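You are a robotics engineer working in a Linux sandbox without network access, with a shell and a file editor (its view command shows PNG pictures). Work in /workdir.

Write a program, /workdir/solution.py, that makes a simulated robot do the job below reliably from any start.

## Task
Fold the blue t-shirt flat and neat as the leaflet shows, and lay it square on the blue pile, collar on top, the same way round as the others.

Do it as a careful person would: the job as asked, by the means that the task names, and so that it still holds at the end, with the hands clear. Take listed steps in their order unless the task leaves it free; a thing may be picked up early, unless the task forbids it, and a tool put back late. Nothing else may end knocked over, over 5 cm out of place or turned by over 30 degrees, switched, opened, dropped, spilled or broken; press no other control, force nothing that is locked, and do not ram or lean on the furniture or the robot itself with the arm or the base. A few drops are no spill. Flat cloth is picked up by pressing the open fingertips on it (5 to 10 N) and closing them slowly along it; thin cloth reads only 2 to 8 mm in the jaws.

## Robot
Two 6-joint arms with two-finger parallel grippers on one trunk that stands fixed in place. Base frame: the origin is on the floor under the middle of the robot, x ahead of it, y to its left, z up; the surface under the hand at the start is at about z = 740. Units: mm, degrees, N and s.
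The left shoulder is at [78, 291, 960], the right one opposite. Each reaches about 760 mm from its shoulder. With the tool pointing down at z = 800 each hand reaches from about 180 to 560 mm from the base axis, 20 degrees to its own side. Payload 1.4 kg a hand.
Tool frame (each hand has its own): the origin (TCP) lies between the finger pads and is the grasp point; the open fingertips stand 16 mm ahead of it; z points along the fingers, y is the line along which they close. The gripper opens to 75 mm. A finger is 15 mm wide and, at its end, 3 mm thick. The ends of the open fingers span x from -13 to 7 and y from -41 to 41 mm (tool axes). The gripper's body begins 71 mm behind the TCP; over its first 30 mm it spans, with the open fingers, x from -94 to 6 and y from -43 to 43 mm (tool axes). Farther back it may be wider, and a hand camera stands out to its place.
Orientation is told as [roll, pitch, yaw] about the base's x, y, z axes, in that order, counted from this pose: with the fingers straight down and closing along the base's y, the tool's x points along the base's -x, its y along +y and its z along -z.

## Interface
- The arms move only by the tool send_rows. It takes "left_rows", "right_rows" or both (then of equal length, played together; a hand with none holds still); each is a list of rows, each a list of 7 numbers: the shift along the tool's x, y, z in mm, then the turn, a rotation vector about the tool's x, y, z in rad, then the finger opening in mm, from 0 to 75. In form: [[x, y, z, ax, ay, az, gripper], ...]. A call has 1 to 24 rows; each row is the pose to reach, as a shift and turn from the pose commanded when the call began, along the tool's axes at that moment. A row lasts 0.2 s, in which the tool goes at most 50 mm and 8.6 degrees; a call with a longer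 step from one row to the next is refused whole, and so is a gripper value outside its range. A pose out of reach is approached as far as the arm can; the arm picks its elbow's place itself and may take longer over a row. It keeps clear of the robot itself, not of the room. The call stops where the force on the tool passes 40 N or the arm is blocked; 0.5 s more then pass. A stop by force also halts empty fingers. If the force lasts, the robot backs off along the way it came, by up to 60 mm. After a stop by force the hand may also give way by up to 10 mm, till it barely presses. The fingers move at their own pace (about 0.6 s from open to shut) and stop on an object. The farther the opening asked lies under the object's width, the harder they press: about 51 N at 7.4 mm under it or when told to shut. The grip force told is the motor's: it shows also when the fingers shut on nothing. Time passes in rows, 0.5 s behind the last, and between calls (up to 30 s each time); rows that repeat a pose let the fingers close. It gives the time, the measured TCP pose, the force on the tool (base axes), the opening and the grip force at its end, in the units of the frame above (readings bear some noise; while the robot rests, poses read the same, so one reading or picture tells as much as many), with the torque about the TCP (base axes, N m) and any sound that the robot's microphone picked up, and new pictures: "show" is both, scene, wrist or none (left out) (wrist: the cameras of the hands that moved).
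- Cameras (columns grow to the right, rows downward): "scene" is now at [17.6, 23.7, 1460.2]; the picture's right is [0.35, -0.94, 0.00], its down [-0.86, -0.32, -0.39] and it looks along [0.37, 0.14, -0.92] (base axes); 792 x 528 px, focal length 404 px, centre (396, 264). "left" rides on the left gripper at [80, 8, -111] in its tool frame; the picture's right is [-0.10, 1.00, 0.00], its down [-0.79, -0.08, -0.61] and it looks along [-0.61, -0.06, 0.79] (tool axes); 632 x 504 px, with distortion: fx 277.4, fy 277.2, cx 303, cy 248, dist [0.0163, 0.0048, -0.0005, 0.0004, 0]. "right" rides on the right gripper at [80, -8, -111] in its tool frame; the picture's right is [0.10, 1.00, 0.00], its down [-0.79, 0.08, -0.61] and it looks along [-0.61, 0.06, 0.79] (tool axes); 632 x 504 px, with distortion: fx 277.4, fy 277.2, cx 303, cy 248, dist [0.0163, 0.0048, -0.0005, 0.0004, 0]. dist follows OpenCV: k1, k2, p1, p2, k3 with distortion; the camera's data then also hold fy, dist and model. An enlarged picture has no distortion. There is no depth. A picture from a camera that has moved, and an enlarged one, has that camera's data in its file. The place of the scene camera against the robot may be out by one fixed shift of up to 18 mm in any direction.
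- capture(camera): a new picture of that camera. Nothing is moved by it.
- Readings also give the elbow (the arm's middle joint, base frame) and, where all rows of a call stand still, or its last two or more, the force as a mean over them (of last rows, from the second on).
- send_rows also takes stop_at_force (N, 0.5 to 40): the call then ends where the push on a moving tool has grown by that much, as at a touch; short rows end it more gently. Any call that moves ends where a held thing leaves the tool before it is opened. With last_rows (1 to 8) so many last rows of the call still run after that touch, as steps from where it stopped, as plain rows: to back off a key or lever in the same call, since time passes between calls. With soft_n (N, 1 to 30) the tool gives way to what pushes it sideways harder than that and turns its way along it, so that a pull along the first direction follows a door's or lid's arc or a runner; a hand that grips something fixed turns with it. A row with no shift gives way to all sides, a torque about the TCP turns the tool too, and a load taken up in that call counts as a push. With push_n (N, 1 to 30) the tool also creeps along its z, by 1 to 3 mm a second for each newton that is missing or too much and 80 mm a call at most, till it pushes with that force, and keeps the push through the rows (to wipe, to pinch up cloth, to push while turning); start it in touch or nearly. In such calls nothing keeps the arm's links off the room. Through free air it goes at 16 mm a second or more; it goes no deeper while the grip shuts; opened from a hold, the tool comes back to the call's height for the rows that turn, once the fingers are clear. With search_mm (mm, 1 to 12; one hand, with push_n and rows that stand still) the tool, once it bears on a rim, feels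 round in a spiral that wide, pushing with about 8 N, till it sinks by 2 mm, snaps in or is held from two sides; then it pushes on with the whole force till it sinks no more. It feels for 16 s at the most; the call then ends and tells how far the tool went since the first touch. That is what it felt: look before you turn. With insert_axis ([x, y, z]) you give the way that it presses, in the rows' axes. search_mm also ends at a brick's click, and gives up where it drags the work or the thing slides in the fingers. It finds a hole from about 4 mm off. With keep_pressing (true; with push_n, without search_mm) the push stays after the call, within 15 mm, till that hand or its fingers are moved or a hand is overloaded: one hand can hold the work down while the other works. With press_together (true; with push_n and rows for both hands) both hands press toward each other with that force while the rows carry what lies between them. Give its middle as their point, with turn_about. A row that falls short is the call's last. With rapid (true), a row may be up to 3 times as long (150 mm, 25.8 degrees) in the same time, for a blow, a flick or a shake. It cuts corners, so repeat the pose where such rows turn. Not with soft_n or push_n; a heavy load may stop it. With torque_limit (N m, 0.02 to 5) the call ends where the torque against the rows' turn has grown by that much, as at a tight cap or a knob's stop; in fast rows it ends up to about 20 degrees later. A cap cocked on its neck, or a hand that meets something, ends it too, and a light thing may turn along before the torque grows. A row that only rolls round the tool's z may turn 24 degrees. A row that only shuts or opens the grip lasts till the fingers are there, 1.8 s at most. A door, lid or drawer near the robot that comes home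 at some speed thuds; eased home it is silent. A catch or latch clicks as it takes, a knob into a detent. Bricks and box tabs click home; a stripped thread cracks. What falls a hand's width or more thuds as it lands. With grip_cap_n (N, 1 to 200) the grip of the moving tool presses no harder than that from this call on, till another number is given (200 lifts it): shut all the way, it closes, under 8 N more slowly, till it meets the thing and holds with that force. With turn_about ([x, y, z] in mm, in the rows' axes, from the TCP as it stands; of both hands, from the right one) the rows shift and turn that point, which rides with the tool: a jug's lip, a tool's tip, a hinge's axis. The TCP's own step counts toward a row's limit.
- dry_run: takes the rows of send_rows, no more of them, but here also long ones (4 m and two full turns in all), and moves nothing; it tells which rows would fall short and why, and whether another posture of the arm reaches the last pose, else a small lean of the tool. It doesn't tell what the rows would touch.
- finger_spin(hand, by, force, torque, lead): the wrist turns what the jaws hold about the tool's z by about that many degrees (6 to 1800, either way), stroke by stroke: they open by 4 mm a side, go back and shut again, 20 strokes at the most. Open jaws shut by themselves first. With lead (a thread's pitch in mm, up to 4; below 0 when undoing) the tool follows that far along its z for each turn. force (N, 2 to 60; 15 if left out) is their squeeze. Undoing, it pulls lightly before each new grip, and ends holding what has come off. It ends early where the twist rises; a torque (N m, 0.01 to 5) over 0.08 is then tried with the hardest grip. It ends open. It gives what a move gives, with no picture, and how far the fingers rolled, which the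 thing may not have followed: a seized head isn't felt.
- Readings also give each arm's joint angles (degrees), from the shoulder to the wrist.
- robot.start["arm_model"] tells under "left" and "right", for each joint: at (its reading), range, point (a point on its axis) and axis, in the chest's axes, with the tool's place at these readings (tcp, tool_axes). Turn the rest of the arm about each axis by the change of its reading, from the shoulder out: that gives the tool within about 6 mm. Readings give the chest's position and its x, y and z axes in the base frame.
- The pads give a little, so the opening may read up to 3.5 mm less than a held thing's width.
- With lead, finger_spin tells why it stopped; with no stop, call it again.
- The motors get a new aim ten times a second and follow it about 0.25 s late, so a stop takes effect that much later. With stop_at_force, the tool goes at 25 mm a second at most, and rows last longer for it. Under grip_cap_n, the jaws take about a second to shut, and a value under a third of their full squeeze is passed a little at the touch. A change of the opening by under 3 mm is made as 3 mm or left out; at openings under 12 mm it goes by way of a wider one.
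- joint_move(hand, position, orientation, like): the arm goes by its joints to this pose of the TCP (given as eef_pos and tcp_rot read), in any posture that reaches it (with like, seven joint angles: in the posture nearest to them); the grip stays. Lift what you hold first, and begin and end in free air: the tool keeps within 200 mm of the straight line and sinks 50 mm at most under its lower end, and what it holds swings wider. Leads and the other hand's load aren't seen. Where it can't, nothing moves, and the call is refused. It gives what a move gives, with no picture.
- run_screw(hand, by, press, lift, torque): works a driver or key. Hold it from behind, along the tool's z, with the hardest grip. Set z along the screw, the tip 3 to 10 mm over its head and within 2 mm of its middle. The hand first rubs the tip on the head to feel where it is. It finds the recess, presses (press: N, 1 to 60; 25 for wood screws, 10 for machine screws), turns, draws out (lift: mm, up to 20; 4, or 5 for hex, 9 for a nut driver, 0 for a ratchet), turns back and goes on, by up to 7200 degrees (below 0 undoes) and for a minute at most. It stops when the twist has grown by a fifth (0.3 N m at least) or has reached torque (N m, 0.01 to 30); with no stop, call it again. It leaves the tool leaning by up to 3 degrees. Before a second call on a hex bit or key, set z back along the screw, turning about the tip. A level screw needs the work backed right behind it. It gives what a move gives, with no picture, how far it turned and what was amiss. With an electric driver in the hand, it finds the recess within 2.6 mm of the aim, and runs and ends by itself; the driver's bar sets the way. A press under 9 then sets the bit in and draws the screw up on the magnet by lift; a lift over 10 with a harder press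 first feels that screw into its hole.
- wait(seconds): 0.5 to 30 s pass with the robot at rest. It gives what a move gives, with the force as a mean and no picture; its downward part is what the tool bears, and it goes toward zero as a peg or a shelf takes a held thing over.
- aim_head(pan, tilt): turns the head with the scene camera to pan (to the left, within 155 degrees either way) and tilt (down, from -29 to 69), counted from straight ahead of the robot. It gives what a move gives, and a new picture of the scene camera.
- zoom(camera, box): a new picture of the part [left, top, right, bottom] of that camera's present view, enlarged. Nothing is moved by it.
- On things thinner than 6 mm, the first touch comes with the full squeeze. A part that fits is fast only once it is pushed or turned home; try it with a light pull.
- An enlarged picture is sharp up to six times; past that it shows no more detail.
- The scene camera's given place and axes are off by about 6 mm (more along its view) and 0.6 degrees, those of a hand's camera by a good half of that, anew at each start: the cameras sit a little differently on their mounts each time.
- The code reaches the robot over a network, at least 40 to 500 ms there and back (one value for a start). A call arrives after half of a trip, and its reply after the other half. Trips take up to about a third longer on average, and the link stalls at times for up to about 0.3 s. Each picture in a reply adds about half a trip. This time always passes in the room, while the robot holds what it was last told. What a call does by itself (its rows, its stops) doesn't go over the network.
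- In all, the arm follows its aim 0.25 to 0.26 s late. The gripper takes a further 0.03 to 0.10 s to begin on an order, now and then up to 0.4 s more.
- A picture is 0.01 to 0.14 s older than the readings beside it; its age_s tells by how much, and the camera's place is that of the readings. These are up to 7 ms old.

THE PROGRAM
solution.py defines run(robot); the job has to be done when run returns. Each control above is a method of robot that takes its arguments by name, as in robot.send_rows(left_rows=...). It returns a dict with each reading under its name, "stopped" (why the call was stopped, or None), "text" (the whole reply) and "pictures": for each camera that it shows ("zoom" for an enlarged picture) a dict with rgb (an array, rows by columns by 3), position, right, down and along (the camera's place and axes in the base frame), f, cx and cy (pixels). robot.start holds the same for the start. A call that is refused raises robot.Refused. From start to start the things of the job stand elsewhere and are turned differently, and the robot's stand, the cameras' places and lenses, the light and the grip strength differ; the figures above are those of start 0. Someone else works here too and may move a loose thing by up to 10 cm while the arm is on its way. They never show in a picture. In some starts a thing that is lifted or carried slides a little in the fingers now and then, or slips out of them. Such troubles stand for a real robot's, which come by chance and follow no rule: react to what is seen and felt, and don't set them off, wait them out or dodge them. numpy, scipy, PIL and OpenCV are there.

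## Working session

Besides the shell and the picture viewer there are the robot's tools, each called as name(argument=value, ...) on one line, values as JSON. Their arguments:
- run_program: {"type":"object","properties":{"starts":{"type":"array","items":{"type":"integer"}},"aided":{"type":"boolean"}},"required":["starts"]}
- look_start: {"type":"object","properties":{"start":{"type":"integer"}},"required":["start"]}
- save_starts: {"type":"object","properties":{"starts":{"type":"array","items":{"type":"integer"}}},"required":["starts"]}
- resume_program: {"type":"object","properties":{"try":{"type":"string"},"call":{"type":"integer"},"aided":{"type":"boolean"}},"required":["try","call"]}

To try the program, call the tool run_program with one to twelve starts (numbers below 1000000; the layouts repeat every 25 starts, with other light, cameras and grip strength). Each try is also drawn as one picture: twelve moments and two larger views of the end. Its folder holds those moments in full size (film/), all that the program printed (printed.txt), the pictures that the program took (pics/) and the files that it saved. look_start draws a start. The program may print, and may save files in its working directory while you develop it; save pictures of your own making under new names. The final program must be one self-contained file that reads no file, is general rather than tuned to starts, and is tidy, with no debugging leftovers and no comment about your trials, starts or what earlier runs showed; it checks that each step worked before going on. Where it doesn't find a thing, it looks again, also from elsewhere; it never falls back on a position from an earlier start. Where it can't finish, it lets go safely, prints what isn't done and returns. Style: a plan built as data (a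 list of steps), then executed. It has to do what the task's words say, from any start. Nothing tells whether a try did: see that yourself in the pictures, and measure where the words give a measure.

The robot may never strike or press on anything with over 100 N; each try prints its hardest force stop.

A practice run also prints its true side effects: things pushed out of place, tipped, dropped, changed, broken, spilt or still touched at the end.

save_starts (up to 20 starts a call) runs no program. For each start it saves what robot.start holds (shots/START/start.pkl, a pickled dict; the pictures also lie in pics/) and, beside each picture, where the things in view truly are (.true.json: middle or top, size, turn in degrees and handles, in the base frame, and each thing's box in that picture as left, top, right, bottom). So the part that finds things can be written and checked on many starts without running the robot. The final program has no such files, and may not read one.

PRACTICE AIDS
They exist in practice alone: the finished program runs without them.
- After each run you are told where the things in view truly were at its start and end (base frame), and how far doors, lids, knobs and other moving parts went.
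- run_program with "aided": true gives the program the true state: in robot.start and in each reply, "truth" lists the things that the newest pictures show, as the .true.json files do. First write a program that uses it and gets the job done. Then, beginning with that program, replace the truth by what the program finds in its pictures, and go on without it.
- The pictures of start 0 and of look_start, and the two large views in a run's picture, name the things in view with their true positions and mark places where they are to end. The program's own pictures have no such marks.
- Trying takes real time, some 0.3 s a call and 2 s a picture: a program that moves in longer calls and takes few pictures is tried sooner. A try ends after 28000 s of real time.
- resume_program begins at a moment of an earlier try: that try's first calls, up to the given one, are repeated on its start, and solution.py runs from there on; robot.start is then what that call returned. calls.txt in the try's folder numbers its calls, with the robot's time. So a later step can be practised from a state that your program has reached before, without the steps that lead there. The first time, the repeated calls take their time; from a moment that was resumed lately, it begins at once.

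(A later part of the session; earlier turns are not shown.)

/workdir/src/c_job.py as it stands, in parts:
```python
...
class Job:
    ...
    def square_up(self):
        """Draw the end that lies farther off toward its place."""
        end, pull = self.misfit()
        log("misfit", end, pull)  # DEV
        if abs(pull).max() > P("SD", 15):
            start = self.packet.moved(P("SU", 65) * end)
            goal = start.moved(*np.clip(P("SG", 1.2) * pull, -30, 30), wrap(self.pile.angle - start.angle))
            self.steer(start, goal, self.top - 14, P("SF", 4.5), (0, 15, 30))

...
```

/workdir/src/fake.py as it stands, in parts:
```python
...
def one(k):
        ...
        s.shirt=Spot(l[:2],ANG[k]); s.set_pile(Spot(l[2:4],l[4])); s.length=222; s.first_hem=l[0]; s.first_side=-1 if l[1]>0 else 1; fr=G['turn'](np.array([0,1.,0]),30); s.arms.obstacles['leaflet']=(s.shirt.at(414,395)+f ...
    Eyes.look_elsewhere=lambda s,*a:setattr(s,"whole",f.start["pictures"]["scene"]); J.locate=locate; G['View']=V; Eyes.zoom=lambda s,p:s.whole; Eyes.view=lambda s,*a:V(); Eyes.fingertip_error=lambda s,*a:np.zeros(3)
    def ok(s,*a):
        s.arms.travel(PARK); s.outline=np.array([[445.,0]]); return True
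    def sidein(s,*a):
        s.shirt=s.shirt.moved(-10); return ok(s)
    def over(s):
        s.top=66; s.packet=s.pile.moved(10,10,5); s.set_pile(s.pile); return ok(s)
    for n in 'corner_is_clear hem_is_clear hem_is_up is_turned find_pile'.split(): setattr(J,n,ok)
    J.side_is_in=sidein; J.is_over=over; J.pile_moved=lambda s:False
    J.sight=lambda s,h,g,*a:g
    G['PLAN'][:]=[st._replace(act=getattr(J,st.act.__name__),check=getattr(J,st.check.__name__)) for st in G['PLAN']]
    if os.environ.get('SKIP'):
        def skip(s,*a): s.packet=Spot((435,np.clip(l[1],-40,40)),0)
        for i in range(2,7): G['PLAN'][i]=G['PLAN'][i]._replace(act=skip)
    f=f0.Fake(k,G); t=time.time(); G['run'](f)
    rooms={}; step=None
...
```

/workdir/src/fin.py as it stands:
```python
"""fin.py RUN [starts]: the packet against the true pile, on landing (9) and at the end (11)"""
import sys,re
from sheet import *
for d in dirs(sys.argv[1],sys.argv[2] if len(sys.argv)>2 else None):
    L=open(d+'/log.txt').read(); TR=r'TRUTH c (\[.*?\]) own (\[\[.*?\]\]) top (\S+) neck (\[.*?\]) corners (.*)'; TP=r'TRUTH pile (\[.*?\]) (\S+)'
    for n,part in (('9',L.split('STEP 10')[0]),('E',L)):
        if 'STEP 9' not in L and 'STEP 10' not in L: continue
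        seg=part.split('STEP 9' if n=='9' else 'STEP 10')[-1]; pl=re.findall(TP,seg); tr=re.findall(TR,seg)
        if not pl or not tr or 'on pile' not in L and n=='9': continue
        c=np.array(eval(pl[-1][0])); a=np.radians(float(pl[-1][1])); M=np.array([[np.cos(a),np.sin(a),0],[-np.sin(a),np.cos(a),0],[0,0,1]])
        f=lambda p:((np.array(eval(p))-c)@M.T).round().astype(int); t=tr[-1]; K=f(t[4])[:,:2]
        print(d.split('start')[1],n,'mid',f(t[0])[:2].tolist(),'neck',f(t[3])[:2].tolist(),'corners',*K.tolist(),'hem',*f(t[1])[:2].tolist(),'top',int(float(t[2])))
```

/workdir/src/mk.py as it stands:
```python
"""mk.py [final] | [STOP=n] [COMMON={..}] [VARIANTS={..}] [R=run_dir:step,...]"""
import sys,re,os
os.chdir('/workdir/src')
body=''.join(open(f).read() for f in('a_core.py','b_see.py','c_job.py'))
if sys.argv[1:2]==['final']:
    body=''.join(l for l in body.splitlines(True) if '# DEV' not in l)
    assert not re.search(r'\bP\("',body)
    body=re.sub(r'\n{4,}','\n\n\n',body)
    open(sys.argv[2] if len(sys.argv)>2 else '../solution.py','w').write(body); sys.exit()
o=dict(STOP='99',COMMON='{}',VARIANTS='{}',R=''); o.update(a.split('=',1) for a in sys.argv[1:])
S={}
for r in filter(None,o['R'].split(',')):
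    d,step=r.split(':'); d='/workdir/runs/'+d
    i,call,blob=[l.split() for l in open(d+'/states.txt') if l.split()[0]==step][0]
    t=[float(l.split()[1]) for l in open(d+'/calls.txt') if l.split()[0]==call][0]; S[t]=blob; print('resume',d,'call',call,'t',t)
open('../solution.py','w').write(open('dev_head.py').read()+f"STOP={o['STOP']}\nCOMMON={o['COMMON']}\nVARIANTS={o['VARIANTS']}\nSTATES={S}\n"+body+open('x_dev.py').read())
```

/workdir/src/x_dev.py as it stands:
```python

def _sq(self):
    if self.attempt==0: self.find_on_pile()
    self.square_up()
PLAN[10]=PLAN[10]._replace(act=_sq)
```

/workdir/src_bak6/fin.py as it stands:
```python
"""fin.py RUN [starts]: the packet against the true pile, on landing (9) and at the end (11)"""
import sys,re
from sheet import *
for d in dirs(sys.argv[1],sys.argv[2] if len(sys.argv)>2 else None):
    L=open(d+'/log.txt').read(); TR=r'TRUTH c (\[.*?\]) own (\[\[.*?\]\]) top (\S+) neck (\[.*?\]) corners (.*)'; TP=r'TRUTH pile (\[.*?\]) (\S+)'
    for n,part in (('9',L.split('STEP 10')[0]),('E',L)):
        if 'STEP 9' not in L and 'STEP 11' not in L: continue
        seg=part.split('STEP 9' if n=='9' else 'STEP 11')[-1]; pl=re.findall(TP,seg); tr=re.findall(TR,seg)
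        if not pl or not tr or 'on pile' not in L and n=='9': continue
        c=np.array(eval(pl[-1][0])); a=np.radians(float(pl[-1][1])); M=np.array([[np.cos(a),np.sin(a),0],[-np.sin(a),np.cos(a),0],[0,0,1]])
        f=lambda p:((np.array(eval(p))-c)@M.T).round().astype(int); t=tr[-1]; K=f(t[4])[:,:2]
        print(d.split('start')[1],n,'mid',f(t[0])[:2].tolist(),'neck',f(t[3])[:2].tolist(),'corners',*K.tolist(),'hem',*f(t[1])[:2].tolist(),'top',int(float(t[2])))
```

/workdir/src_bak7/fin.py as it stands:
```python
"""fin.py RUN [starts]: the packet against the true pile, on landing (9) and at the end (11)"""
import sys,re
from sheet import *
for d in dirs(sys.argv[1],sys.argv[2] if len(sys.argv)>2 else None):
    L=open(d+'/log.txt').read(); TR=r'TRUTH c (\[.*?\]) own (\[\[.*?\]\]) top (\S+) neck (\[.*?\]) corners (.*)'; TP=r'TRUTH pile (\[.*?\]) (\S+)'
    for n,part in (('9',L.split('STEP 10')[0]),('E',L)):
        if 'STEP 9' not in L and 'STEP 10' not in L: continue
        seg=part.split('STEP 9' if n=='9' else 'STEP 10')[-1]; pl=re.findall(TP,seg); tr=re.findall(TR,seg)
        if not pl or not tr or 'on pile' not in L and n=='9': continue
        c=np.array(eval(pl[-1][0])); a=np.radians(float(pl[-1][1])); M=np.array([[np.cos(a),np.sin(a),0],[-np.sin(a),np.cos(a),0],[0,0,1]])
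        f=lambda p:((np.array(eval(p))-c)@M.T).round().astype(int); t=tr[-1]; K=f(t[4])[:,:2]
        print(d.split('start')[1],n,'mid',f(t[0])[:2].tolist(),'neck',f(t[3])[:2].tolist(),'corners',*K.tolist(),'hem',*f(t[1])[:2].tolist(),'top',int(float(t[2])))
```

View /workdir/pics/m.png

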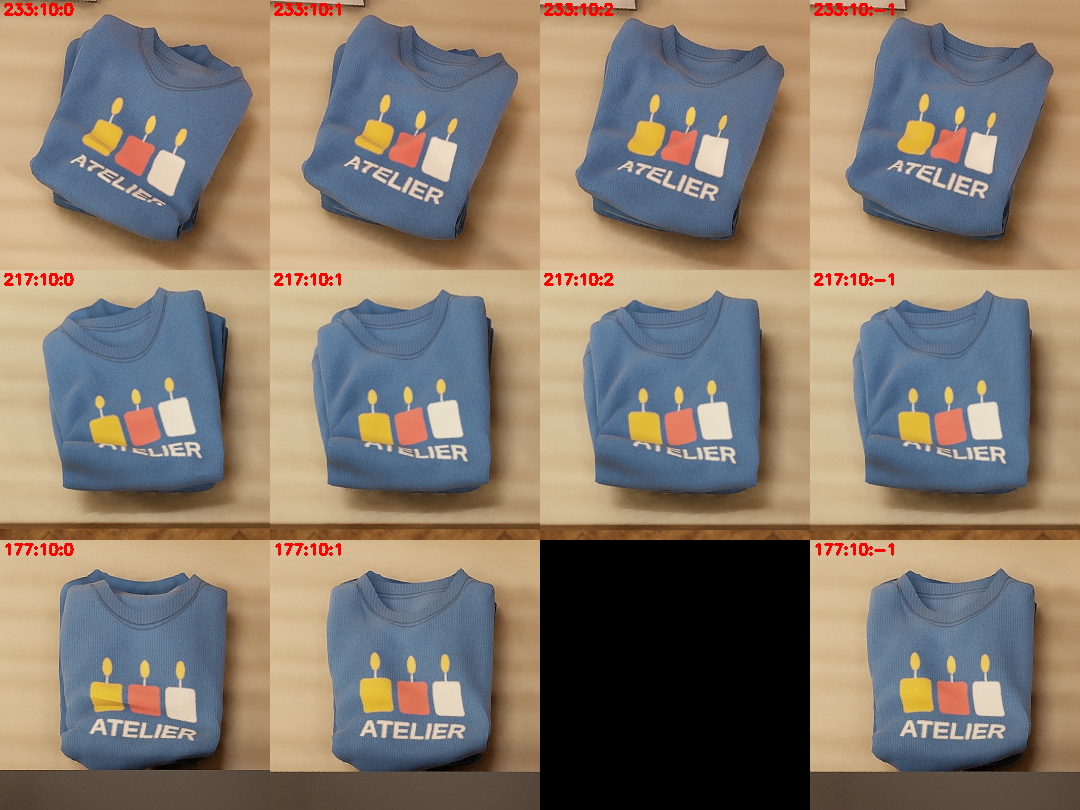

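```bash
cd /workdir/src; echo > x_dev.py; sed -i 's/P("SD", 15)/P("SD", 14)/g' c_job.py; sed -i "s/for n in 'corner_is_clear hem_is_clear hem_is_up is_turned find_pile'/for n in 'corner_is_clear hem_is_clear hem_is_up is_turned find_pile is_square'/; s/s.packet=s.pile.moved(10,10,5)/s.packet=s.pile.moved(10,10,5*(-1)**(k%2))/" fake.py; sed -i "s/'STEP 10'/'STEP 11'/g" fin.py; python3 mk.py; time python3 fake.py 0 1 3 8 2 4
```

```text
0 t 291 cpu 3 {} {'2course': -1.0, '4course': -2.0}
1 t 339 cpu 3 {} {'2course': -1.0, '4course': -3.0}
3 t 347 cpu 3 {} {'2course': -1.0, '4course': -3.0}
8 t 330 cpu 3 {} {'9abreast': -2.0}
2 t 369 cpu 3 {} {'2course': -9.0, '4course': -1.0}
4 t 310 cpu 3 {} {'4course': -2.0}
real	0m9.434s
user	0m17.379s
sys	0m0.638s
```

run_program(starts=[250,251,252,253,254,255,256,257,258,259,261,262], aided=true)

```text
start 250: the program ran to its end; ended at 240 s after 147 calls; force stops 0; side effects: none; picture: runs/058_start250/film.png
truly, at the start (base frame, mm): blue t-shirt middle [484.0, 55.0, 742.0], its own corners (two of the hem, then the upper outer ends) [[269.0, -133.0, 742.0], [238.0, 199.0, 741.0], [575.0, 316.0, 743.0], [622.0, -186.0, 743.0]], the middle of its top edge [686.0, 73.0, 742.0], 100% lying open; folded blue t-shirt middle [532.0, 446.0, 771.0], turned -89.0 degrees; folded blue t-shirt middle [542.0, 450.0, 750.0], turned -92.0 degrees
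truly, at the end (base frame, mm): blue t-shirt middle [525.0, 443.0, 793.0], its own corners (two of the hem, then the upper outer ends) [[613.0, 501.0, 786.0], [614.0, 394.0, 787.0], [569.0, 492.0, 791.0], [569.0, 399.0, 800.0]], the middle of its top edge [647.0, 460.0, 783.0], 30% lying open; red pillar candle middle [337.0, 670.0, 771.0], turned 90.0 degrees; candle socket middle [337.0, 755.0, 748.0], turned 90.0 degrees; top frame middle [452.0, 710.0, 746.0], turned -90.0 degrees
The shirt is folded and lies on the pile.

start 251: the program ran to its end; ended at 25 s after 13 calls; force stops 0; side effects: none; picture: runs/058_start251/film.png
truly, at the start (base frame, mm): blue t-shirt middle [428.0, 0.0, 742.0], its own corners (two of the hem, then the upper outer ends) [[197.0, -167.0, 742.0], [197.0, 166.0, 742.0], [543.0, 252.0, 743.0], [543.0, -252.0, 743.0]], the middle of its top edge [631.0, 0.0, 742.0], 100% lying open; folded blue t-shirt middle [331.0, 366.0, 771.0], turned -70.0 degrees; folded blue t-shirt middle [340.0, 375.0, 750.0], turned -72.0 degrees
truly, at the end (base frame, mm): blue t-shirt middle [428.0, 0.0, 742.0], its own corners (two of the hem, then the upper outer ends) [[197.0, -167.0, 742.0], [197.0, 166.0, 742.0], [543.0, 252.0, 743.0], [543.0, -252.0, 743.0]], the middle of its top edge [631.0, 0.0, 742.0], 100% lying open; red pillar candle middle [237.0, 620.0, 771.0], turned 90.0 degrees; candle socket middle [237.0, 705.0, 748.0], turned 90.0 degrees; folded blue t-shirt middle [331.0, 366.0, 771.0], turned -70.0 degrees; top frame middle [352.0, 660.0, 746.0], turned -90.0 degrees; folded blue t-shirt middle [340.0, 375.0, 750.0], turned -72.0 degrees; lantern base middle [357.0, 830.0, 752.0],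 turned -90.0 degrees
Could not fold the first side and sleeve in: an arm was stopped on its way.
Not done: fold the first side and sleeve in; make room at the other corner; fold the second side and sleeve in; make room at the hem; fold the hem to the collar; turn the packet round; slide the pile within reach of both hands; turn the packet over onto the pile; set it square on the pile

start 252: the program ran to its end; ended at 282 s after 165 calls; force stops 0; side effects: none; picture: runs/058_start252/film.png
truly, at the start (base frame, mm): blue t-shirt middle [406.0, 14.0, 742.0], its own corners (two of the hem, then the upper outer ends) [[175.0, -153.0, 742.0], [174.0, 180.0, 742.0], [519.0, 267.0, 743.0], [522.0, -238.0, 743.0]], the middle of its top edge [609.0, 15.0, 742.0], 100% lying open; folded blue t-shirt middle [356.0, 450.0, 771.0], turned -111.0 degrees; folded blue t-shirt middle [366.0, 453.0, 750.0], turned -114.0 degrees
truly, at the end (base frame, mm): blue t-shirt middle [360.0, 449.0, 797.0], its own corners (two of the hem, then the upper outer ends) [[453.0, 453.0, 790.0], [440.0, 377.0, 795.0], [416.0, 490.0, 797.0], [360.0, 383.0, 801.0]], the middle of its top edge [464.0, 410.0, 783.0], 26% lying open; red pillar candle middle [237.0, 620.0, 771.0], turned 90.0 degrees; candle socket middle [237.0, 705.0, 748.0], turned 90.0 degrees; folded blue t-shirt middle [372.0, 438.0, 771.0], turned -110.0 degrees; folded blue t-shirt middle [378.0, 437.0, 750.0], turned -111.0 degrees; top frame middle [352.0, 660.0, 746.0], turned -90.0 degrees; lantern roof middle [497.0, 660.0, 772.0], turned -90.0 degrees; lantern base middle [357.0, 830.0, 752.0], turned -90.0 degrees
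The shirt is folded and lies on the pile.

start 253: the program ran to its end; ended at 416 s after 251 calls; force stops 0; side effects: none; picture: runs/058_start253/film.png
truly, at the start (base frame, mm): blue t-shirt middle [428.0, 0.0, 742.0], its own corners (two of the hem, then the upper outer ends) [[197.0, -167.0, 742.0], [197.0, 166.0, 742.0], [543.0, 252.0, 743.0], [543.0, -252.0, 743.0]], the middle of its top edge [631.0, 0.0, 742.0], 100% lying open; folded blue t-shirt middle [373.0, 442.0, 771.0], turned -115.0 degrees; folded blue t-shirt middle [382.0, 446.0, 750.0], turned -117.0 degrees; leaflet middle [737.0, 323.0, 873.0], turned -91.0 degrees
truly, at the end (base frame, mm): blue t-shirt middle [351.0, 429.0, 796.0], its own corners (two of the hem, then the upper outer ends) [[475.0, 460.0, 786.0], [415.0, 357.0, 787.0], [401.0, 459.0, 801.0], [366.0, 343.0, 789.0]], the middle of its top edge [462.0, 400.0, 783.0], 26% lying open; red pillar candle middle [237.0, 620.0, 771.0], turned 90.0 degrees; candle socket middle [237.0, 705.0, 748.0], turned 90.0 degrees; folded blue t-shirt middle [374.0, 426.0, 771.0], turned -102.0 degrees; top frame middle [352.0, 660.0, 746.0], turned -90.0 degrees; folded blue t-shirt middle [382.0, 420.0, 750.0], turned -102.0 degrees; lantern base middle [357.0, 830.0, 752.0], turned -90.0 degrees; lantern roof middle [497.0, 660.0, 772.0], turned -90.0 degrees
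The shirt is folded and lies on the pile.

start 254: the program ran to its end; ended at 373 s after 234 calls; force stops 1, the hardest at 40 N; side effects: none; picture: runs/058_start254/film.png
truly, at the start (base frame, mm): blue t-shirt middle [447.0, -140.0, 742.0], its own corners (two of the hem, then the upper outer ends) [[214.0, -304.0, 742.0], [218.0, 29.0, 742.0], [565.0, 111.0, 743.0], [559.0, -394.0, 743.0]], the middle of its top edge [650.0, -143.0, 742.0], 100% lying open; folded blue t-shirt middle [464.0, 295.0, 771.0], turned -117.0 degrees; folded blue t-shirt middle [473.0, 299.0, 750.0], turned -120.0 degrees
truly, at the end (base frame, mm): blue t-shirt middle [438.0, 307.0, 791.0], its own corners (two of the hem, then the upper outer ends) [[487.0, 388.0, 781.0], [515.0, 238.0, 788.0], [510.0, 300.0, 794.0], [501.0, 283.0, 783.0]], the middle of its top edge [556.0, 241.0, 770.0], 34% lying open; red pillar candle middle [287.0, 520.0, 771.0], turned 90.0 degrees; candle socket middle [287.0, 605.0, 748.0], turned 90.0 degrees; top frame middle [402.0, 560.0, 746.0], turned -90.0 degrees; lantern base middle [407.0, 730.0, 752.0], turned -90.0 degrees; folded blue t-shirt middle [449.0, 297.0, 771.0], turned -110.0 degrees; folded blue t-shirt middle [458.0, 293.0, 750.0], turned -112.0 degrees
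The shirt is folded and lies on the pile.

start 255: the program ran to its end; ended at 240 s after 145 calls; force stops 0; side effects: none; picture: runs/058_start255/film.png
truly, at the start (base frame, mm): blue t-shirt middle [450.0, -70.0, 742.0], its own corners (two of the hem, then the upper outer ends) [[225.0, -245.0, 742.0], [213.0, 88.0, 742.0], [556.0, 187.0, 743.0], [574.0, -318.0, 743.0]], the middle of its top edge [653.0, -62.0, 742.0], 100% lying open; folded blue t-shirt middle [427.0, 356.0, 771.0], turned -106.0 degrees; folded blue t-shirt middle [436.0, 356.0, 750.0], turned -108.0 degrees
truly, at the end (base frame, mm): blue t-shirt middle [418.0, 345.0, 794.0], its own corners (two of the hem, then the upper outer ends) [[509.0, 378.0, 789.0], [504.0, 304.0, 790.0], [473.0, 372.0, 801.0], [458.0, 285.0, 796.0]], the middle of its top edge [533.0, 308.0, 782.0], 30% lying open; red pillar candle middle [287.0, 570.0, 771.0], turned 90.0 degrees; candle socket middle [287.0, 655.0, 748.0], turned 90.0 degrees; top frame middle [402.0, 610.0, 746.0], turned -90.0 degrees; folded blue t-shirt middle [425.0, 342.0, 771.0], turned -103.0 degrees; folded blue t-shirt middle [434.0, 336.0, 750.0], turned -103.0 degrees; lantern base middle [407.0, 780.0, 752.0], turned -90.0 degrees
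The shirt is folded and lies on the pile.

start 256: the program ran to its end; ended at 284 s after 181 calls; force stops 0; side effects: none; picture: runs/058_start256/film.png
truly, at the start (base frame, mm): blue t-shirt middle [409.0, -27.0, 742.0], its own corners (two of the hem, then the upper outer ends) [[175.0, -190.0, 742.0], [180.0, 143.0, 742.0], [527.0, 224.0, 743.0], [520.0, -281.0, 743.0]], the middle of its top edge [612.0, -30.0, 742.0], 100% lying open; folded blue t-shirt middle [387.0, 432.0, 771.0], turned -80.0 degrees; folded blue t-shirt middle [398.0, 444.0, 750.0], turned -83.0 degrees
truly, at the end (base frame, mm): blue t-shirt middle [359.0, 431.0, 794.0], its own corners (two of the hem, then the upper outer ends) [[444.0, 499.0, 791.0], [446.0, 423.0, 791.0], [388.0, 493.0, 803.0], [421.0, 369.0, 792.0]], the middle of its top edge [477.0, 465.0, 783.0], 27% lying open; red pillar candle middle [237.0, 620.0, 771.0], turned 90.0 degrees; candle socket middle [237.0, 705.0, 748.0], turned 90.0 degrees; folded blue t-shirt middle [384.0, 427.0, 771.0], turned -77.0 degrees; top frame middle [352.0, 660.0, 746.0], turned -90.0 degrees; folded blue t-shirt middle [395.0, 432.0, 750.0], turned -78.0 degrees; lantern base middle [357.0, 830.0, 752.0], turned -90.0 degrees; lantern roof middle [497.0, 660.0, 772.0], turned -90.0 degrees
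The shirt is folded and lies on the pile.

start 257: the program ran to its end; ended at 275 s after 175 calls; force stops 0; side effects: none; picture: runs/058_start257/film.png
truly, at the start (base frame, mm): blue t-shirt middle [401.0, 57.0, 742.0], its own corners (two of the hem, then the upper outer ends) [[166.0, -105.0, 742.0], [173.0, 228.0, 742.0], [521.0, 307.0, 743.0], [510.0, -198.0, 743.0]], the middle of its top edge [604.0, 53.0, 742.0], 100% lying open; folded blue t-shirt middle [353.0, 452.0, 771.0], turned -89.0 degrees; folded blue t-shirt middle [363.0, 455.0, 750.0], turned -92.0 degrees; leaflet middle [732.0, 392.0, 873.0], turned -86.0 degrees
truly, at the end (base frame, mm): blue t-shirt middle [346.0, 444.0, 794.0], its own corners (two of the hem, then the upper outer ends) [[439.0, 519.0, 783.0], [440.0, 407.0, 787.0], [404.0, 488.0, 795.0], [385.0, 396.0, 800.0]], the middle of its top edge [467.0, 451.0, 783.0], 30% lying open; red pillar candle middle [237.0, 670.0, 771.0], turned 90.0 degrees; folded blue t-shirt middle [355.0, 441.0, 771.0], turned -86.0 degrees; folded blue t-shirt middle [367.0, 444.0, 750.0], turned -87.0 degrees; candle socket middle [237.0, 755.0, 748.0], turned 90.0 degrees; top frame middle [352.0, 710.0, 746.0], turned -90.0 degrees
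The shirt is folded and lies on the pile.

start 258: the program ran to its end; ended at 323 s after 220 calls; force stops 0; side effects: none; picture: runs/058_start258/film.png
truly, at the start (base frame, mm): blue t-shirt middle [528.0, 50.0, 742.0], its own corners (two of the hem, then the upper outer ends) [[297.0, -117.0, 742.0], [297.0, 216.0, 742.0], [643.0, 302.0, 743.0], [643.0, -202.0, 743.0]], the middle of its top edge [731.0, 50.0, 742.0], 100% lying open; folded blue t-shirt middle [528.0, 471.0, 771.0], turned -62.0 degrees; folded blue t-shirt middle [535.0, 475.0, 750.0], turned -65.0 degrees
truly, at the end (base frame, mm): blue t-shirt middle [522.0, 457.0, 794.0], its own corners (two of the hem, then the upper outer ends) [[590.0, 533.0, 789.0], [615.0, 424.0, 789.0], [554.0, 503.0, 791.0], [575.0, 444.0, 796.0]], the middle of its top edge [637.0, 496.0, 783.0], 31% lying open; red pillar candle middle [337.0, 670.0, 771.0], turned 90.0 degrees; candle socket middle [337.0, 755.0, 748.0], turned 90.0 degrees; top frame middle [452.0, 710.0, 746.0], turned -90.0 degrees
The shirt is folded and lies on the pile.

start 259: the program ran to its end; ended at 348 s after 209 calls; force stops 0; side effects: none; picture: runs/058_start259/film.png
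truly, at the start (base frame, mm): blue t-shirt middle [409.0, -26.0, 742.0], its own corners (two of the hem, then the upper outer ends) [[177.0, -192.0, 742.0], [178.0, 141.0, 742.0], [525.0, 226.0, 743.0], [523.0, -278.0, 743.0]], the middle of its top edge [612.0, -27.0, 742.0], 100% lying open; folded blue t-shirt middle [427.0, 434.0, 771.0], turned -67.0 degrees; folded blue t-shirt middle [435.0, 441.0, 750.0], turned -70.0 degrees
truly, at the end (base frame, mm): blue t-shirt middle [421.0, 425.0, 794.0], its own corners (two of the hem, then the upper outer ends) [[499.0, 511.0, 783.0], [522.0, 408.0, 790.0], [458.0, 473.0, 801.0], [473.0, 388.0, 804.0]], the middle of its top edge [527.0, 474.0, 784.0], 29% lying open; red pillar candle middle [237.0, 620.0, 771.0], turned 90.0 degrees; candle socket middle [237.0, 705.0, 748.0], turned 90.0 degrees; top frame middle [352.0, 660.0, 746.0], turned -90.0 degrees; folded blue t-shirt middle [429.0, 424.0, 771.0], turned -70.0 degrees; folded blue t-shirt middle [438.0, 427.0, 750.0], turned -71.0 degrees
The shirt is folded and lies on the pile.

start 261: the program ran to its end; ended at 270 s after 176 calls; force stops 0; side effects: none; picture: runs/058_start261/film.png
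truly, at the start (base frame, mm): blue t-shirt middle [428.0, 0.0, 742.0], its own corners (two of the hem, then the upper outer ends) [[197.0, -167.0, 742.0], [197.0, 166.0, 742.0], [543.0, 252.0, 743.0], [543.0, -252.0, 743.0]], the middle of its top edge [631.0, 0.0, 742.0], 100% lying open; folded blue t-shirt middle [345.0, 402.0, 771.0], turned -78.0 degrees; folded blue t-shirt middle [355.0, 414.0, 750.0], turned -80.0 degrees
truly, at the end (base frame, mm): blue t-shirt middle [340.0, 397.0, 794.0], its own corners (two of the hem, then the upper outer ends) [[396.0, 470.0, 797.0], [446.0, 381.0, 786.0], [370.0, 468.0, 799.0], [394.0, 345.0, 805.0]], the middle of its top edge [457.0, 439.0, 782.0], 28% lying open; red pillar candle middle [237.0, 620.0, 771.0], turned 90.0 degrees; candle socket middle [237.0, 705.0, 748.0], turned 90.0 degrees; folded blue t-shirt middle [352.0, 394.0, 771.0], turned -73.0 degrees; top frame middle [352.0, 660.0, 746.0], turned -90.0 degrees; folded blue t-shirt middle [362.0, 400.0, 750.0], turned -74.0 degrees; lantern base middle [357.0, 830.0, 752.0], turned -90.0 degrees
The shirt is folded and lies on the pile.

start 262: the program ran to its end; ended at 309 s after 167 calls; force stops 0; side effects: none; picture: runs/058_start262/film.png
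truly, at the start (base frame, mm): blue t-shirt middle [528.0, 100.0, 742.0], its own corners (two of the hem, then the upper outer ends) [[297.0, -66.0, 742.0], [296.0, 267.0, 742.0], [643.0, 353.0, 743.0], [643.0, -152.0, 743.0]], the middle of its top edge [731.0, 100.0, 742.0], 100% lying open; folded blue t-shirt middle [468.0, 488.0, 771.0], turned -60.0 degrees; folded blue t-shirt middle [474.0, 493.0, 750.0], turned -63.0 degrees
truly, at the end (base frame, mm): blue t-shirt middle [466.0, 487.0, 794.0], its own corners (two of the hem, then the upper outer ends) [[532.0, 569.0, 794.0], [594.0, 487.0, 787.0], [476.0, 554.0, 791.0], [512.0, 477.0, 791.0]], the middle of its top edge [555.0, 561.0, 786.0], 27% lying open; red pillar candle middle [337.0, 720.0, 771.0], turned 90.0 degrees; folded blue t-shirt middle [474.0, 490.0, 771.0], turned -57.0 degrees; candle socket middle [337.0, 805.0, 748.0], turned 90.0 degrees; folded blue t-shirt middle [488.0, 485.0, 750.0], turned -63.0 degrees
The shirt is folded and lies on the pile.
```

```bash
cd /workdir/src; python3 op.py 058 v; python3 row.py 058 4:-1,6:-1,9:-1,11:-1 160 0.6 8; tail -30 ../runs/058_start251/log.txt | cut -c1-260
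```

```text
058/250 seen u -29 v   3 a   4 | true mid u   9 v   1 a   4 len 231 (226) neck off   6 top 814 jut 0 pile [503. 177.] -14.0
058/250 seen u -28 v  -0 a   2 | true mid u  10 v  -2 a   2 len 231 (226) neck off   6 top 815 jut 0 pile [503. 177.] -14.0
058/252 seen u -44 v  -1 a   1 | true mid u  -1 v   3 a  -2 len 211 (217) neck off   4 top 818 jut 0 pile [316. 175.] -3.0
058/252 seen u -44 v  -1 a   1 | true mid u  -1 v   3 a  -2 len 211 (217) neck off   4 top 818 jut 0 pile [316. 175.] -3.0
058/253 seen u -43 v   4 a  -3 | true mid u  -4 v  -8 a  -3 len 215 (209) neck off   6 top 820 jut 0 pile [357. 185.] 5.0
058/253 seen u -43 v   4 a  -3 | true mid u  -4 v  -8 a  -3 len 215 (209) neck off   6 top 820 jut 0 pile [357. 185.] 5.0
058/254 seen u -19 v -25 a  -8 | true mid u  12 v -23 a -10 len 240 (216) neck off   0 top 824 jut 0 pile [423. 180.] -6.0
058/254 seen u -13 v -22 a  -3 | true mid u  13 v -22 a  -7 len 237 (216) neck off  10 top 823 jut 0 pile [423. 180.] -6.0
058/254 seen u -25 v -20 a  -2 | true mid u  10 v -19 a  -5 len 240 (216) neck off   6 top 822 jut 0 pile [423. 180.] -6.0
058/254 seen u -20 v -18 a   0 | true mid u  11 v -14 a  -3 len 238 (216) neck off   6 top 821 jut 0 pile [423. 180.] -6.0
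058/254 seen u -26 v -16 a   0 | true mid u  10 v -15 a  -4 len 240 (216) neck off   8 top 821 jut 0 pile [423. 180.] -6.0
058/255 seen u -32 v  -9 a  -0 | true mid u   9 v  -6 a   1 len 227 (217) neck off  -5 top 813 jut 0 pile [397. 180.] -3.0
058/255 seen u -32 v  -9 a  -0 | true mid u   9 v  -6 a   1 len 227 (217) neck off  -5 top 813 jut 0 pile [397. 180.] -3.0
058/256 seen u -40 v  11 a  -0 | true mid u  -5 v   6 a  -0 len 231 (226) neck off   5 top 815 jut 0 pile [410. 181.] -2.0
058/256 seen u -44 v   7 a  -0 | true mid u  -6 v   5 a  -0 len 232 (226) neck off   6 top 815 jut 0 pile [410. 181.] -2.0
058/257 seen u -32 v  -4 a   0 | true mid u   8 v  -1 a  -1 len 228 (226) neck off   4 top 814 jut 0 pile [368. 177.] 4.0
058/257 seen u -32 v  -4 a   0 | true mid u   8 v  -1 a  -1 len 228 (226) neck off   4 top 814 jut 0 pile [368. 177.] 4.0
058/258 seen u -35 v -10 a  -5 | true mid u   1 v  -6 a  -6 len 232 (228) neck off   1 top 816 jut 0 pile [542. 153.] -15.0
058/258 seen u -32 v  -6 a  -4 | true mid u   5 v  -4 a  -1 len 229 (228) neck off   1 top 815 jut 0 pile [542. 153.] -15.0
058/259 seen u -30 v   9 a  -3 | true mid u  11 v  -2 a  -2 len 222 (218) neck off  14 top 815 jut 0 pile [458. 181.] -6.0
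058/259 seen u -37 v   5 a  -0 | true mid u   9 v  -2 a   1 len 220 (218) neck off  11 top 816 jut 0 pile [458. 181.] -6.0
058/261 seen u -31 v   5 a   1 | true mid u   8 v   4 a   1 len 230 (222) neck off   6 top 818 jut 0 pile [381. 181.] 1.0
058/261 seen u -31 v   5 a   1 | true mid u   8 v   4 a   1 len 230 (222) neck off   6 top 818 jut 0 pile [381. 181.] 1.0
058/262 seen u -38 v   5 a   4 | true mid u   5 v  -3 a  -1 len 220 (214) neck off  21 top 815 jut 0 pile [504. 180.] -8.0
058/262 seen u -34 v   3 a   2 | true mid u   8 v  -2 a  -0 len 222 (214) neck off  10 top 815 jut 0 pile [504. 180.] -8.0
course right [0. 0. 0.] room 6
course left [0. 0. 0.] room 6
  t=15.2 l aim [491.1 139.9 925.8] err [ 0.1 -0.3 -2.2] ori [-60.  27.   7.] F [-1.6, 1.2, -0.3] gap 74.5
  t=15.2 r aim [357.7  11.1 845.1] err [-0.3 -0.1 -0.3] ori [54. 11. 25.] F [-0.4, -0.5, -1.5] gap 75.0
  t=16.3 l aim [500.4 153.3 928.2] err [0. 0. 0.] ori [-54.  28.   8.] F [1.1, -0.9, 0.6] gap 74.5
  t=16.3 r aim [353.4  19.3 845. ] err [0. 0. 0.] ori [51.  9. 25.] F [2.1, 1.3, -0.9] gap 75.0
> right hand out of reach, approached as far as the arm can: row 1 (row 1: the arm would meet the other arm; short by 5.0 mm and 2.0 degrees)
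course left [0. 0. 0.] room 106
course right [0. 0. 0.] room 7
course left [0. 0. 0.] room 7
  t=17.5 l aim [500.4 153.3 958.2] err [ 0.2 -0.3  0.1] ori [-54.  28.   8.] F [-0.5, 0.4, -1.0] gap 74.5
  t=17.5 r aim [352.5  19.7 863.8] err [0. 0. 0.] ori [51.  9. 25.] F [-1.2, -0.7, -0.4] gap 75.0
> right hand out of reach, approached as far as the arm can: row 2 (row 2: the arm would meet the other arm; short by 9.0 mm and 0.0 degrees)
  t=18.6 l aim [508.1 162.2 940.2] err [0. 0. 0.] ori [-48.  28.   7.] F [-0.4, 0.1, 1.2] gap 74.5
  t=18.6 r aim [350.1  24.2 864.6] err [0. 0. 0.] ori [50.  8. 25.] F [0.2, -0.4, 0.6] gap 75.0
> right hand out of reach, approached as far as the arm can: row 1 (row 1: the arm would meet the other arm; short by 16.0 mm and 6.0 degrees)
FAILED fold the first side and sleeve in an arm was stopped on its way
  t=20.3 l aim [508.1 162.2 940.2] err [-0.2  0.8 -1.5] ori [-48.  28.   7.] F [-0.5, 0.0, -0.7] gap 29.6
  t=20.3 r aim [350.1  24.2 864.6] err [-0.2  0.1 -1.2] ori [50.  7. 24.] F [0.2, 0.4, -0.9] gap 30.2
  t=24.6 l aim [130. 520. 965.] err [-0.9 -0.5 -0.6] ori [60. -0.  0.] F [0.3, 0.1, 0.1] gap 29.6
  t=24.6 r aim [ 130. -520.  965.] err [0.1 1.2 2.5] ori [-60.   0.  -0.] F [0.5, -1.0, -0.9] gap 30.2
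STEP 3 make room at the other corner call 13 t 24.6
STEP 4 fold the second side and sleeve in call 13 t 24.6
STEP 5 make room at the hem call 13 t 24.6
STEP 6 fold the hem to the collar call 13 t 24.6
STEP 7 turn the packet round call 13 t 24.6
STEP 8 slide the pile within reach of both hands call 13 t 24.6
STEP 9 turn the packet over onto the pile call 13 t 24.6
STEP 10 set it square on the pile call 13 t 24.6
STEP 11 slide the pile back to its place call 13 t 24.6
```

View /workdir/pics/m.png

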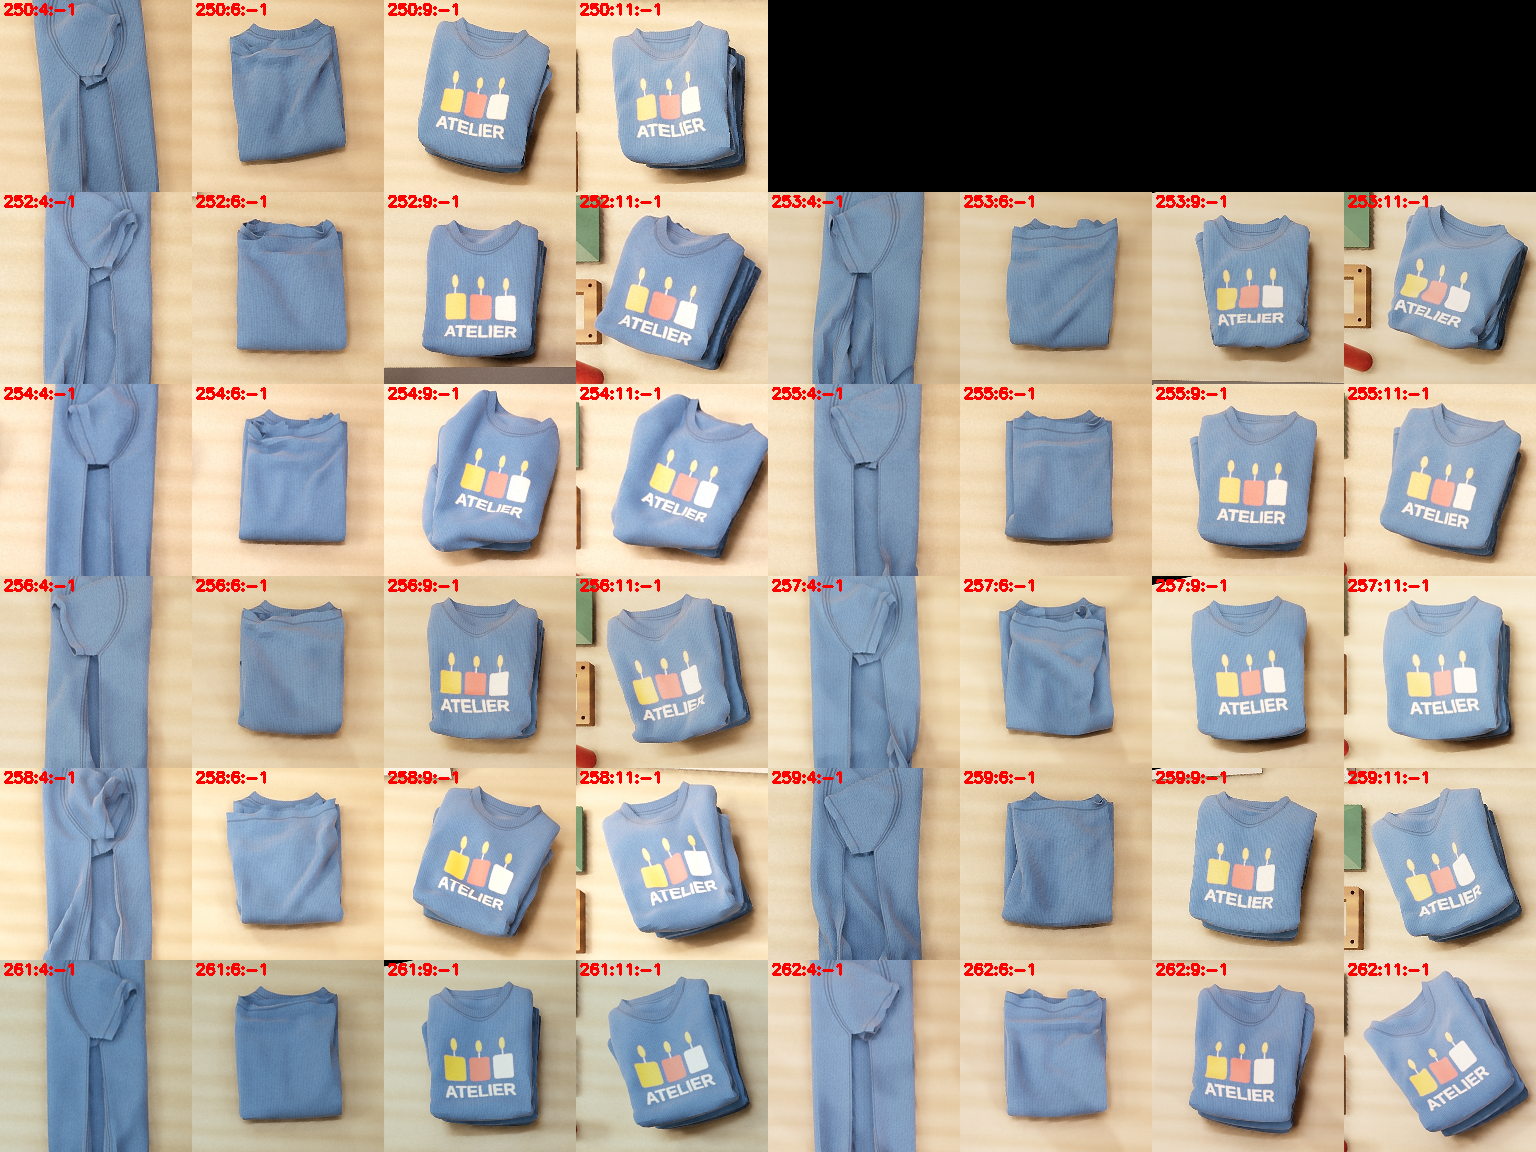

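```bash
cd /workdir/src; head -42 ../runs/058_start251/log.txt | grep -v TRUTH | cut -c1-220; python3 fin.py 058 | grep " E "; sed -n '/def travel/,$p' a_core.py
```

```text
mount [-1.4  9. ] [-2.4 11.2]
mount [-4.5  5.7] [2.8 4.4]
STEP 0 find the shirt and the pile call 0 t 0.0
  t=3.1 l aim [130. 520. 965.] err [-0.   0.1  0.5] ori [60.  0.  0.] F [0.3, -0.1, 0.0] gap 75.0
  t=3.1 r aim [ 130. -520.  965.] err [ 0.4  0.1 -0.8] ori [-60.   0.  -0.] F [0.1, 0.7, 0.0] gap 75.0
zoom call 3 find the shirt and the pile
pile Spot((300.1,343.8),21.3) 0.85
shirt Spot((215.9,-1.8),0.3) 0.84
STEP 1 set the camera by the fingertips call 3 t 3.1
  t=10.7 l aim [387.1  63.5 816. ] err [-0.4  0.4  2.5] ori [-82.  34. -14.] F [0.2, 0.4, 0.5] gap 0.0
  t=10.7 r aim [387.8 -61.8 816. ] err [-1.1 -1.1  0.7] ori [82. 34. 15.] F [-1.9, -0.1, 0.8] gap 0.0
zoom call 5 set the camera by the fingertips
zoom call 6 set the camera by the fingertips
scale 1.0 tips [array([20.4, -6.9,  0. ]), array([20.4,  2.2,  0. ])]
pile Spot((279.9,346.0),21.6) 0.85
shirt Spot((195.1,-0.6),0.2) 0.65
STEP 2 fold the first side and sleeve in call 6 t 10.7 layout 1 {} error [20.4 -2.3  0. ]
grip left [524.3 226.5 740. ] off 0.0 yaw 0.19 tilt 20.0 lean 3 gap None room 22
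grip right [214.6 132.5 740. ] off 0.0 yaw 0.19 tilt -10.0 lean 0 gap 50 room 1
grip left [524.3 226.5 740. ] off 0.0 yaw 0.19 tilt 30.0 lean 3 gap 60 room 5
  t=14.0 l aim [491.1 139.9 895.8] err [0. 0. 0.] ori [-60.  27.   7.] F [-0.5, 0.0, -0.3] gap 74.5
  t=14.0 r aim [357.7  11.1 815.1] err [0. 0. 0.] ori [54. 11. 25.] F [1.2, 0.7, -0.2] gap 75.0
> stopped in row 7 (left hand): the arm was blocked (arm near the other arm); the commanded pose is now the measured one
course left [0. 0. 0.] room 120
course right [0. 0. 0.] room 6
course left [0. 0. 0.] room 6
  t=15.2 l aim [491.1 139.9 925.8] err [ 0.1 -0.3 -2.2] ori [-60.  27.   7.] F [-1.6, 1.2, -0.3] gap 74.5
  t=15.2 r aim [357.7  11.1 845.1] err [-0.3 -0.1 -0.3] ori [54. 11. 25.] F [-0.4, -0.5, -1.5] gap 75.0
  t=16.3 l aim [500.4 153.3 928.2] err [0. 0. 0.] ori [-54.  28.   8.] F [1.1, -0.9, 0.6] gap 74.5
  t=16.3 r aim [353.4  19.3 845. ] err [0. 0. 0.] ori [51.  9. 25.] F [2.1, 1.3, -0.9] gap 75.0
> right hand out of reach, approached as far as the arm can: row 1 (row 1: the arm would meet the other arm; short by 5.0 mm and 2.0 degrees)
course left [0. 0. 0.] room 106
course right [0. 0. 0.] room 7
course left [0. 0. 0.] room 7
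  t=17.5 l aim [500.4 153.3 958.2] err [ 0.2 -0.3  0.1] ori [-54.  28.   8.] F [-0.5, 0.4, -1.0] gap 74.5
  t=17.5 r aim [352.5  19.7 863.8] err [0. 0. 0.] ori [51.  9. 25.] F [-1.2, -0.7, -0.4] gap 75.0
250 E mid [-43, 263] neck [71, 309] corners [-162, 313] [-107, 148] [94, 211] [33, 392] hem [28, 341, 15] [55, 237, 16] top 815
252 E mid [-15, 6] neck [96, 5] corners [-101, -79] [97, -82] [92, 86] [-110, 91] hem [71, 42, 19] [85, -34, 24] top 818
253 E mid [-23, -2] neck [91, -7] corners [-113, -75] [77, -98] [96, 74] [-112, 78] hem [92, 54, 15] [54, -59, 16] top 819
254 E mid [-14, 6] neck [120, -16] corners [-96, -92] [107, -109] [119, 66] [-128, 85] hem [5, 99, 10] [82, -33, 17] top 820
255 E mid [-7, 1] neck [113, -9] corners [-100, -89] [103, -99] [102, 92] [-109, 80] hem [74, 54, 18] [86, -19, 19] top 814
256 E mid [-23, 10] neck [99, 16] corners [-121, 86] [-124, -61] [91, -75] [93, 97] hem [75, 57, 20] [60, -18, 20] top 815
257 E mid [-9, 4] neck [112, 2] corners [-102, 93] [-109, -81] [98, -97] [103, 94] hem [89, 72, 12] [82, -40, 16] top 814
258 E mid [-30, 128] neck [88, 157] corners [-144, 188] [-103, 24] [100, 55] [53, 250] hem [44, 198, 18] [60, 87, 18] top 814
259 E mid [-7, 4] neck [109, 13] corners [-102, 93] [-99, -86] [94, -95] [98, 100] hem [96, 58, 12] [82, -47, 19] top 816
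261 E mid [-11, 6] neck [114, 12] corners [-107, 86] [-108, -75] [108, -79] [102, 93] hem [64, 60, 26] [86, -40, 15] top 818
262 E mid [-8, 2] neck [107, 15] corners [-105, 87] [-104, -76] [101, -83] [99, 87] hem [92, 35, 23] [99, -68, 16] top 815
    def travel(self, goals, gap=None, tries=3):
        """Take the hands through free air to {hand: (tip, axes)}, together where that is clear."""
        goals = {h: g for h, g in goals.items()
                 if np.linalg.norm(g[0] - self.aim[h][0]) > 1 or angle_between(g[1], self.aim[h][1]) > 1}
        if not goals:
            return
        ways = {h: self.routes(h, g)[:4] if (g := goals.get(h)) else [(0, 0, None, self.balls(h)[None])]
                for h in HANDS}
        plans = []
        for a in ways["left"]:
            for b in ways["right"]:
                for extra, order, pairs in (
                        (0, [HANDS], [(a[3], b[3])]),
                        (100, [HANDS[:1], HANDS[1:]], [(a[3], self.balls("right")), (a[3][-1], b[3])]),
                        (100, [HANDS[1:], HANDS[:1]], [(self.balls("left"), b[3]), (a[3], b[3][-1])])):
                    room = min(a[0], b[0], *(arm_gap(*p).min() - 15 for p in pairs))
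                    plans.append((-room, a[1] + b[1] + extra, order, {"left": a[2], "right": b[2]}))
        lack, _, order, poses = min(plans, key=lambda p: p[:2])
        if lack > 0 or len(order) > 1: log("travel lack", lack, order)  # DEV
        if lack > 12:
            raise Failed("no clear way for the arms")
        for group in order:
            paths = {h: [(*p, (gap or {}).get(h)) for p in poses[h]] for h in group if h in goals}
            if paths and not self.move(paths, step=48, smooth=True):
                if tries == 1:
                    raise Failed("an arm was stopped on its way")
                self.lift(list(paths), 30)
                return self.travel(goals, gap, tries - 1)
        astray = [h for h in goals if np.linalg.norm(self.measured(h)[0] - goals[h][0]) > 7]
        if astray and tries > 1:
            self.aim.update({h: self.measured(h) for h in astray})
            self.travel(goals, gap, 1)
```

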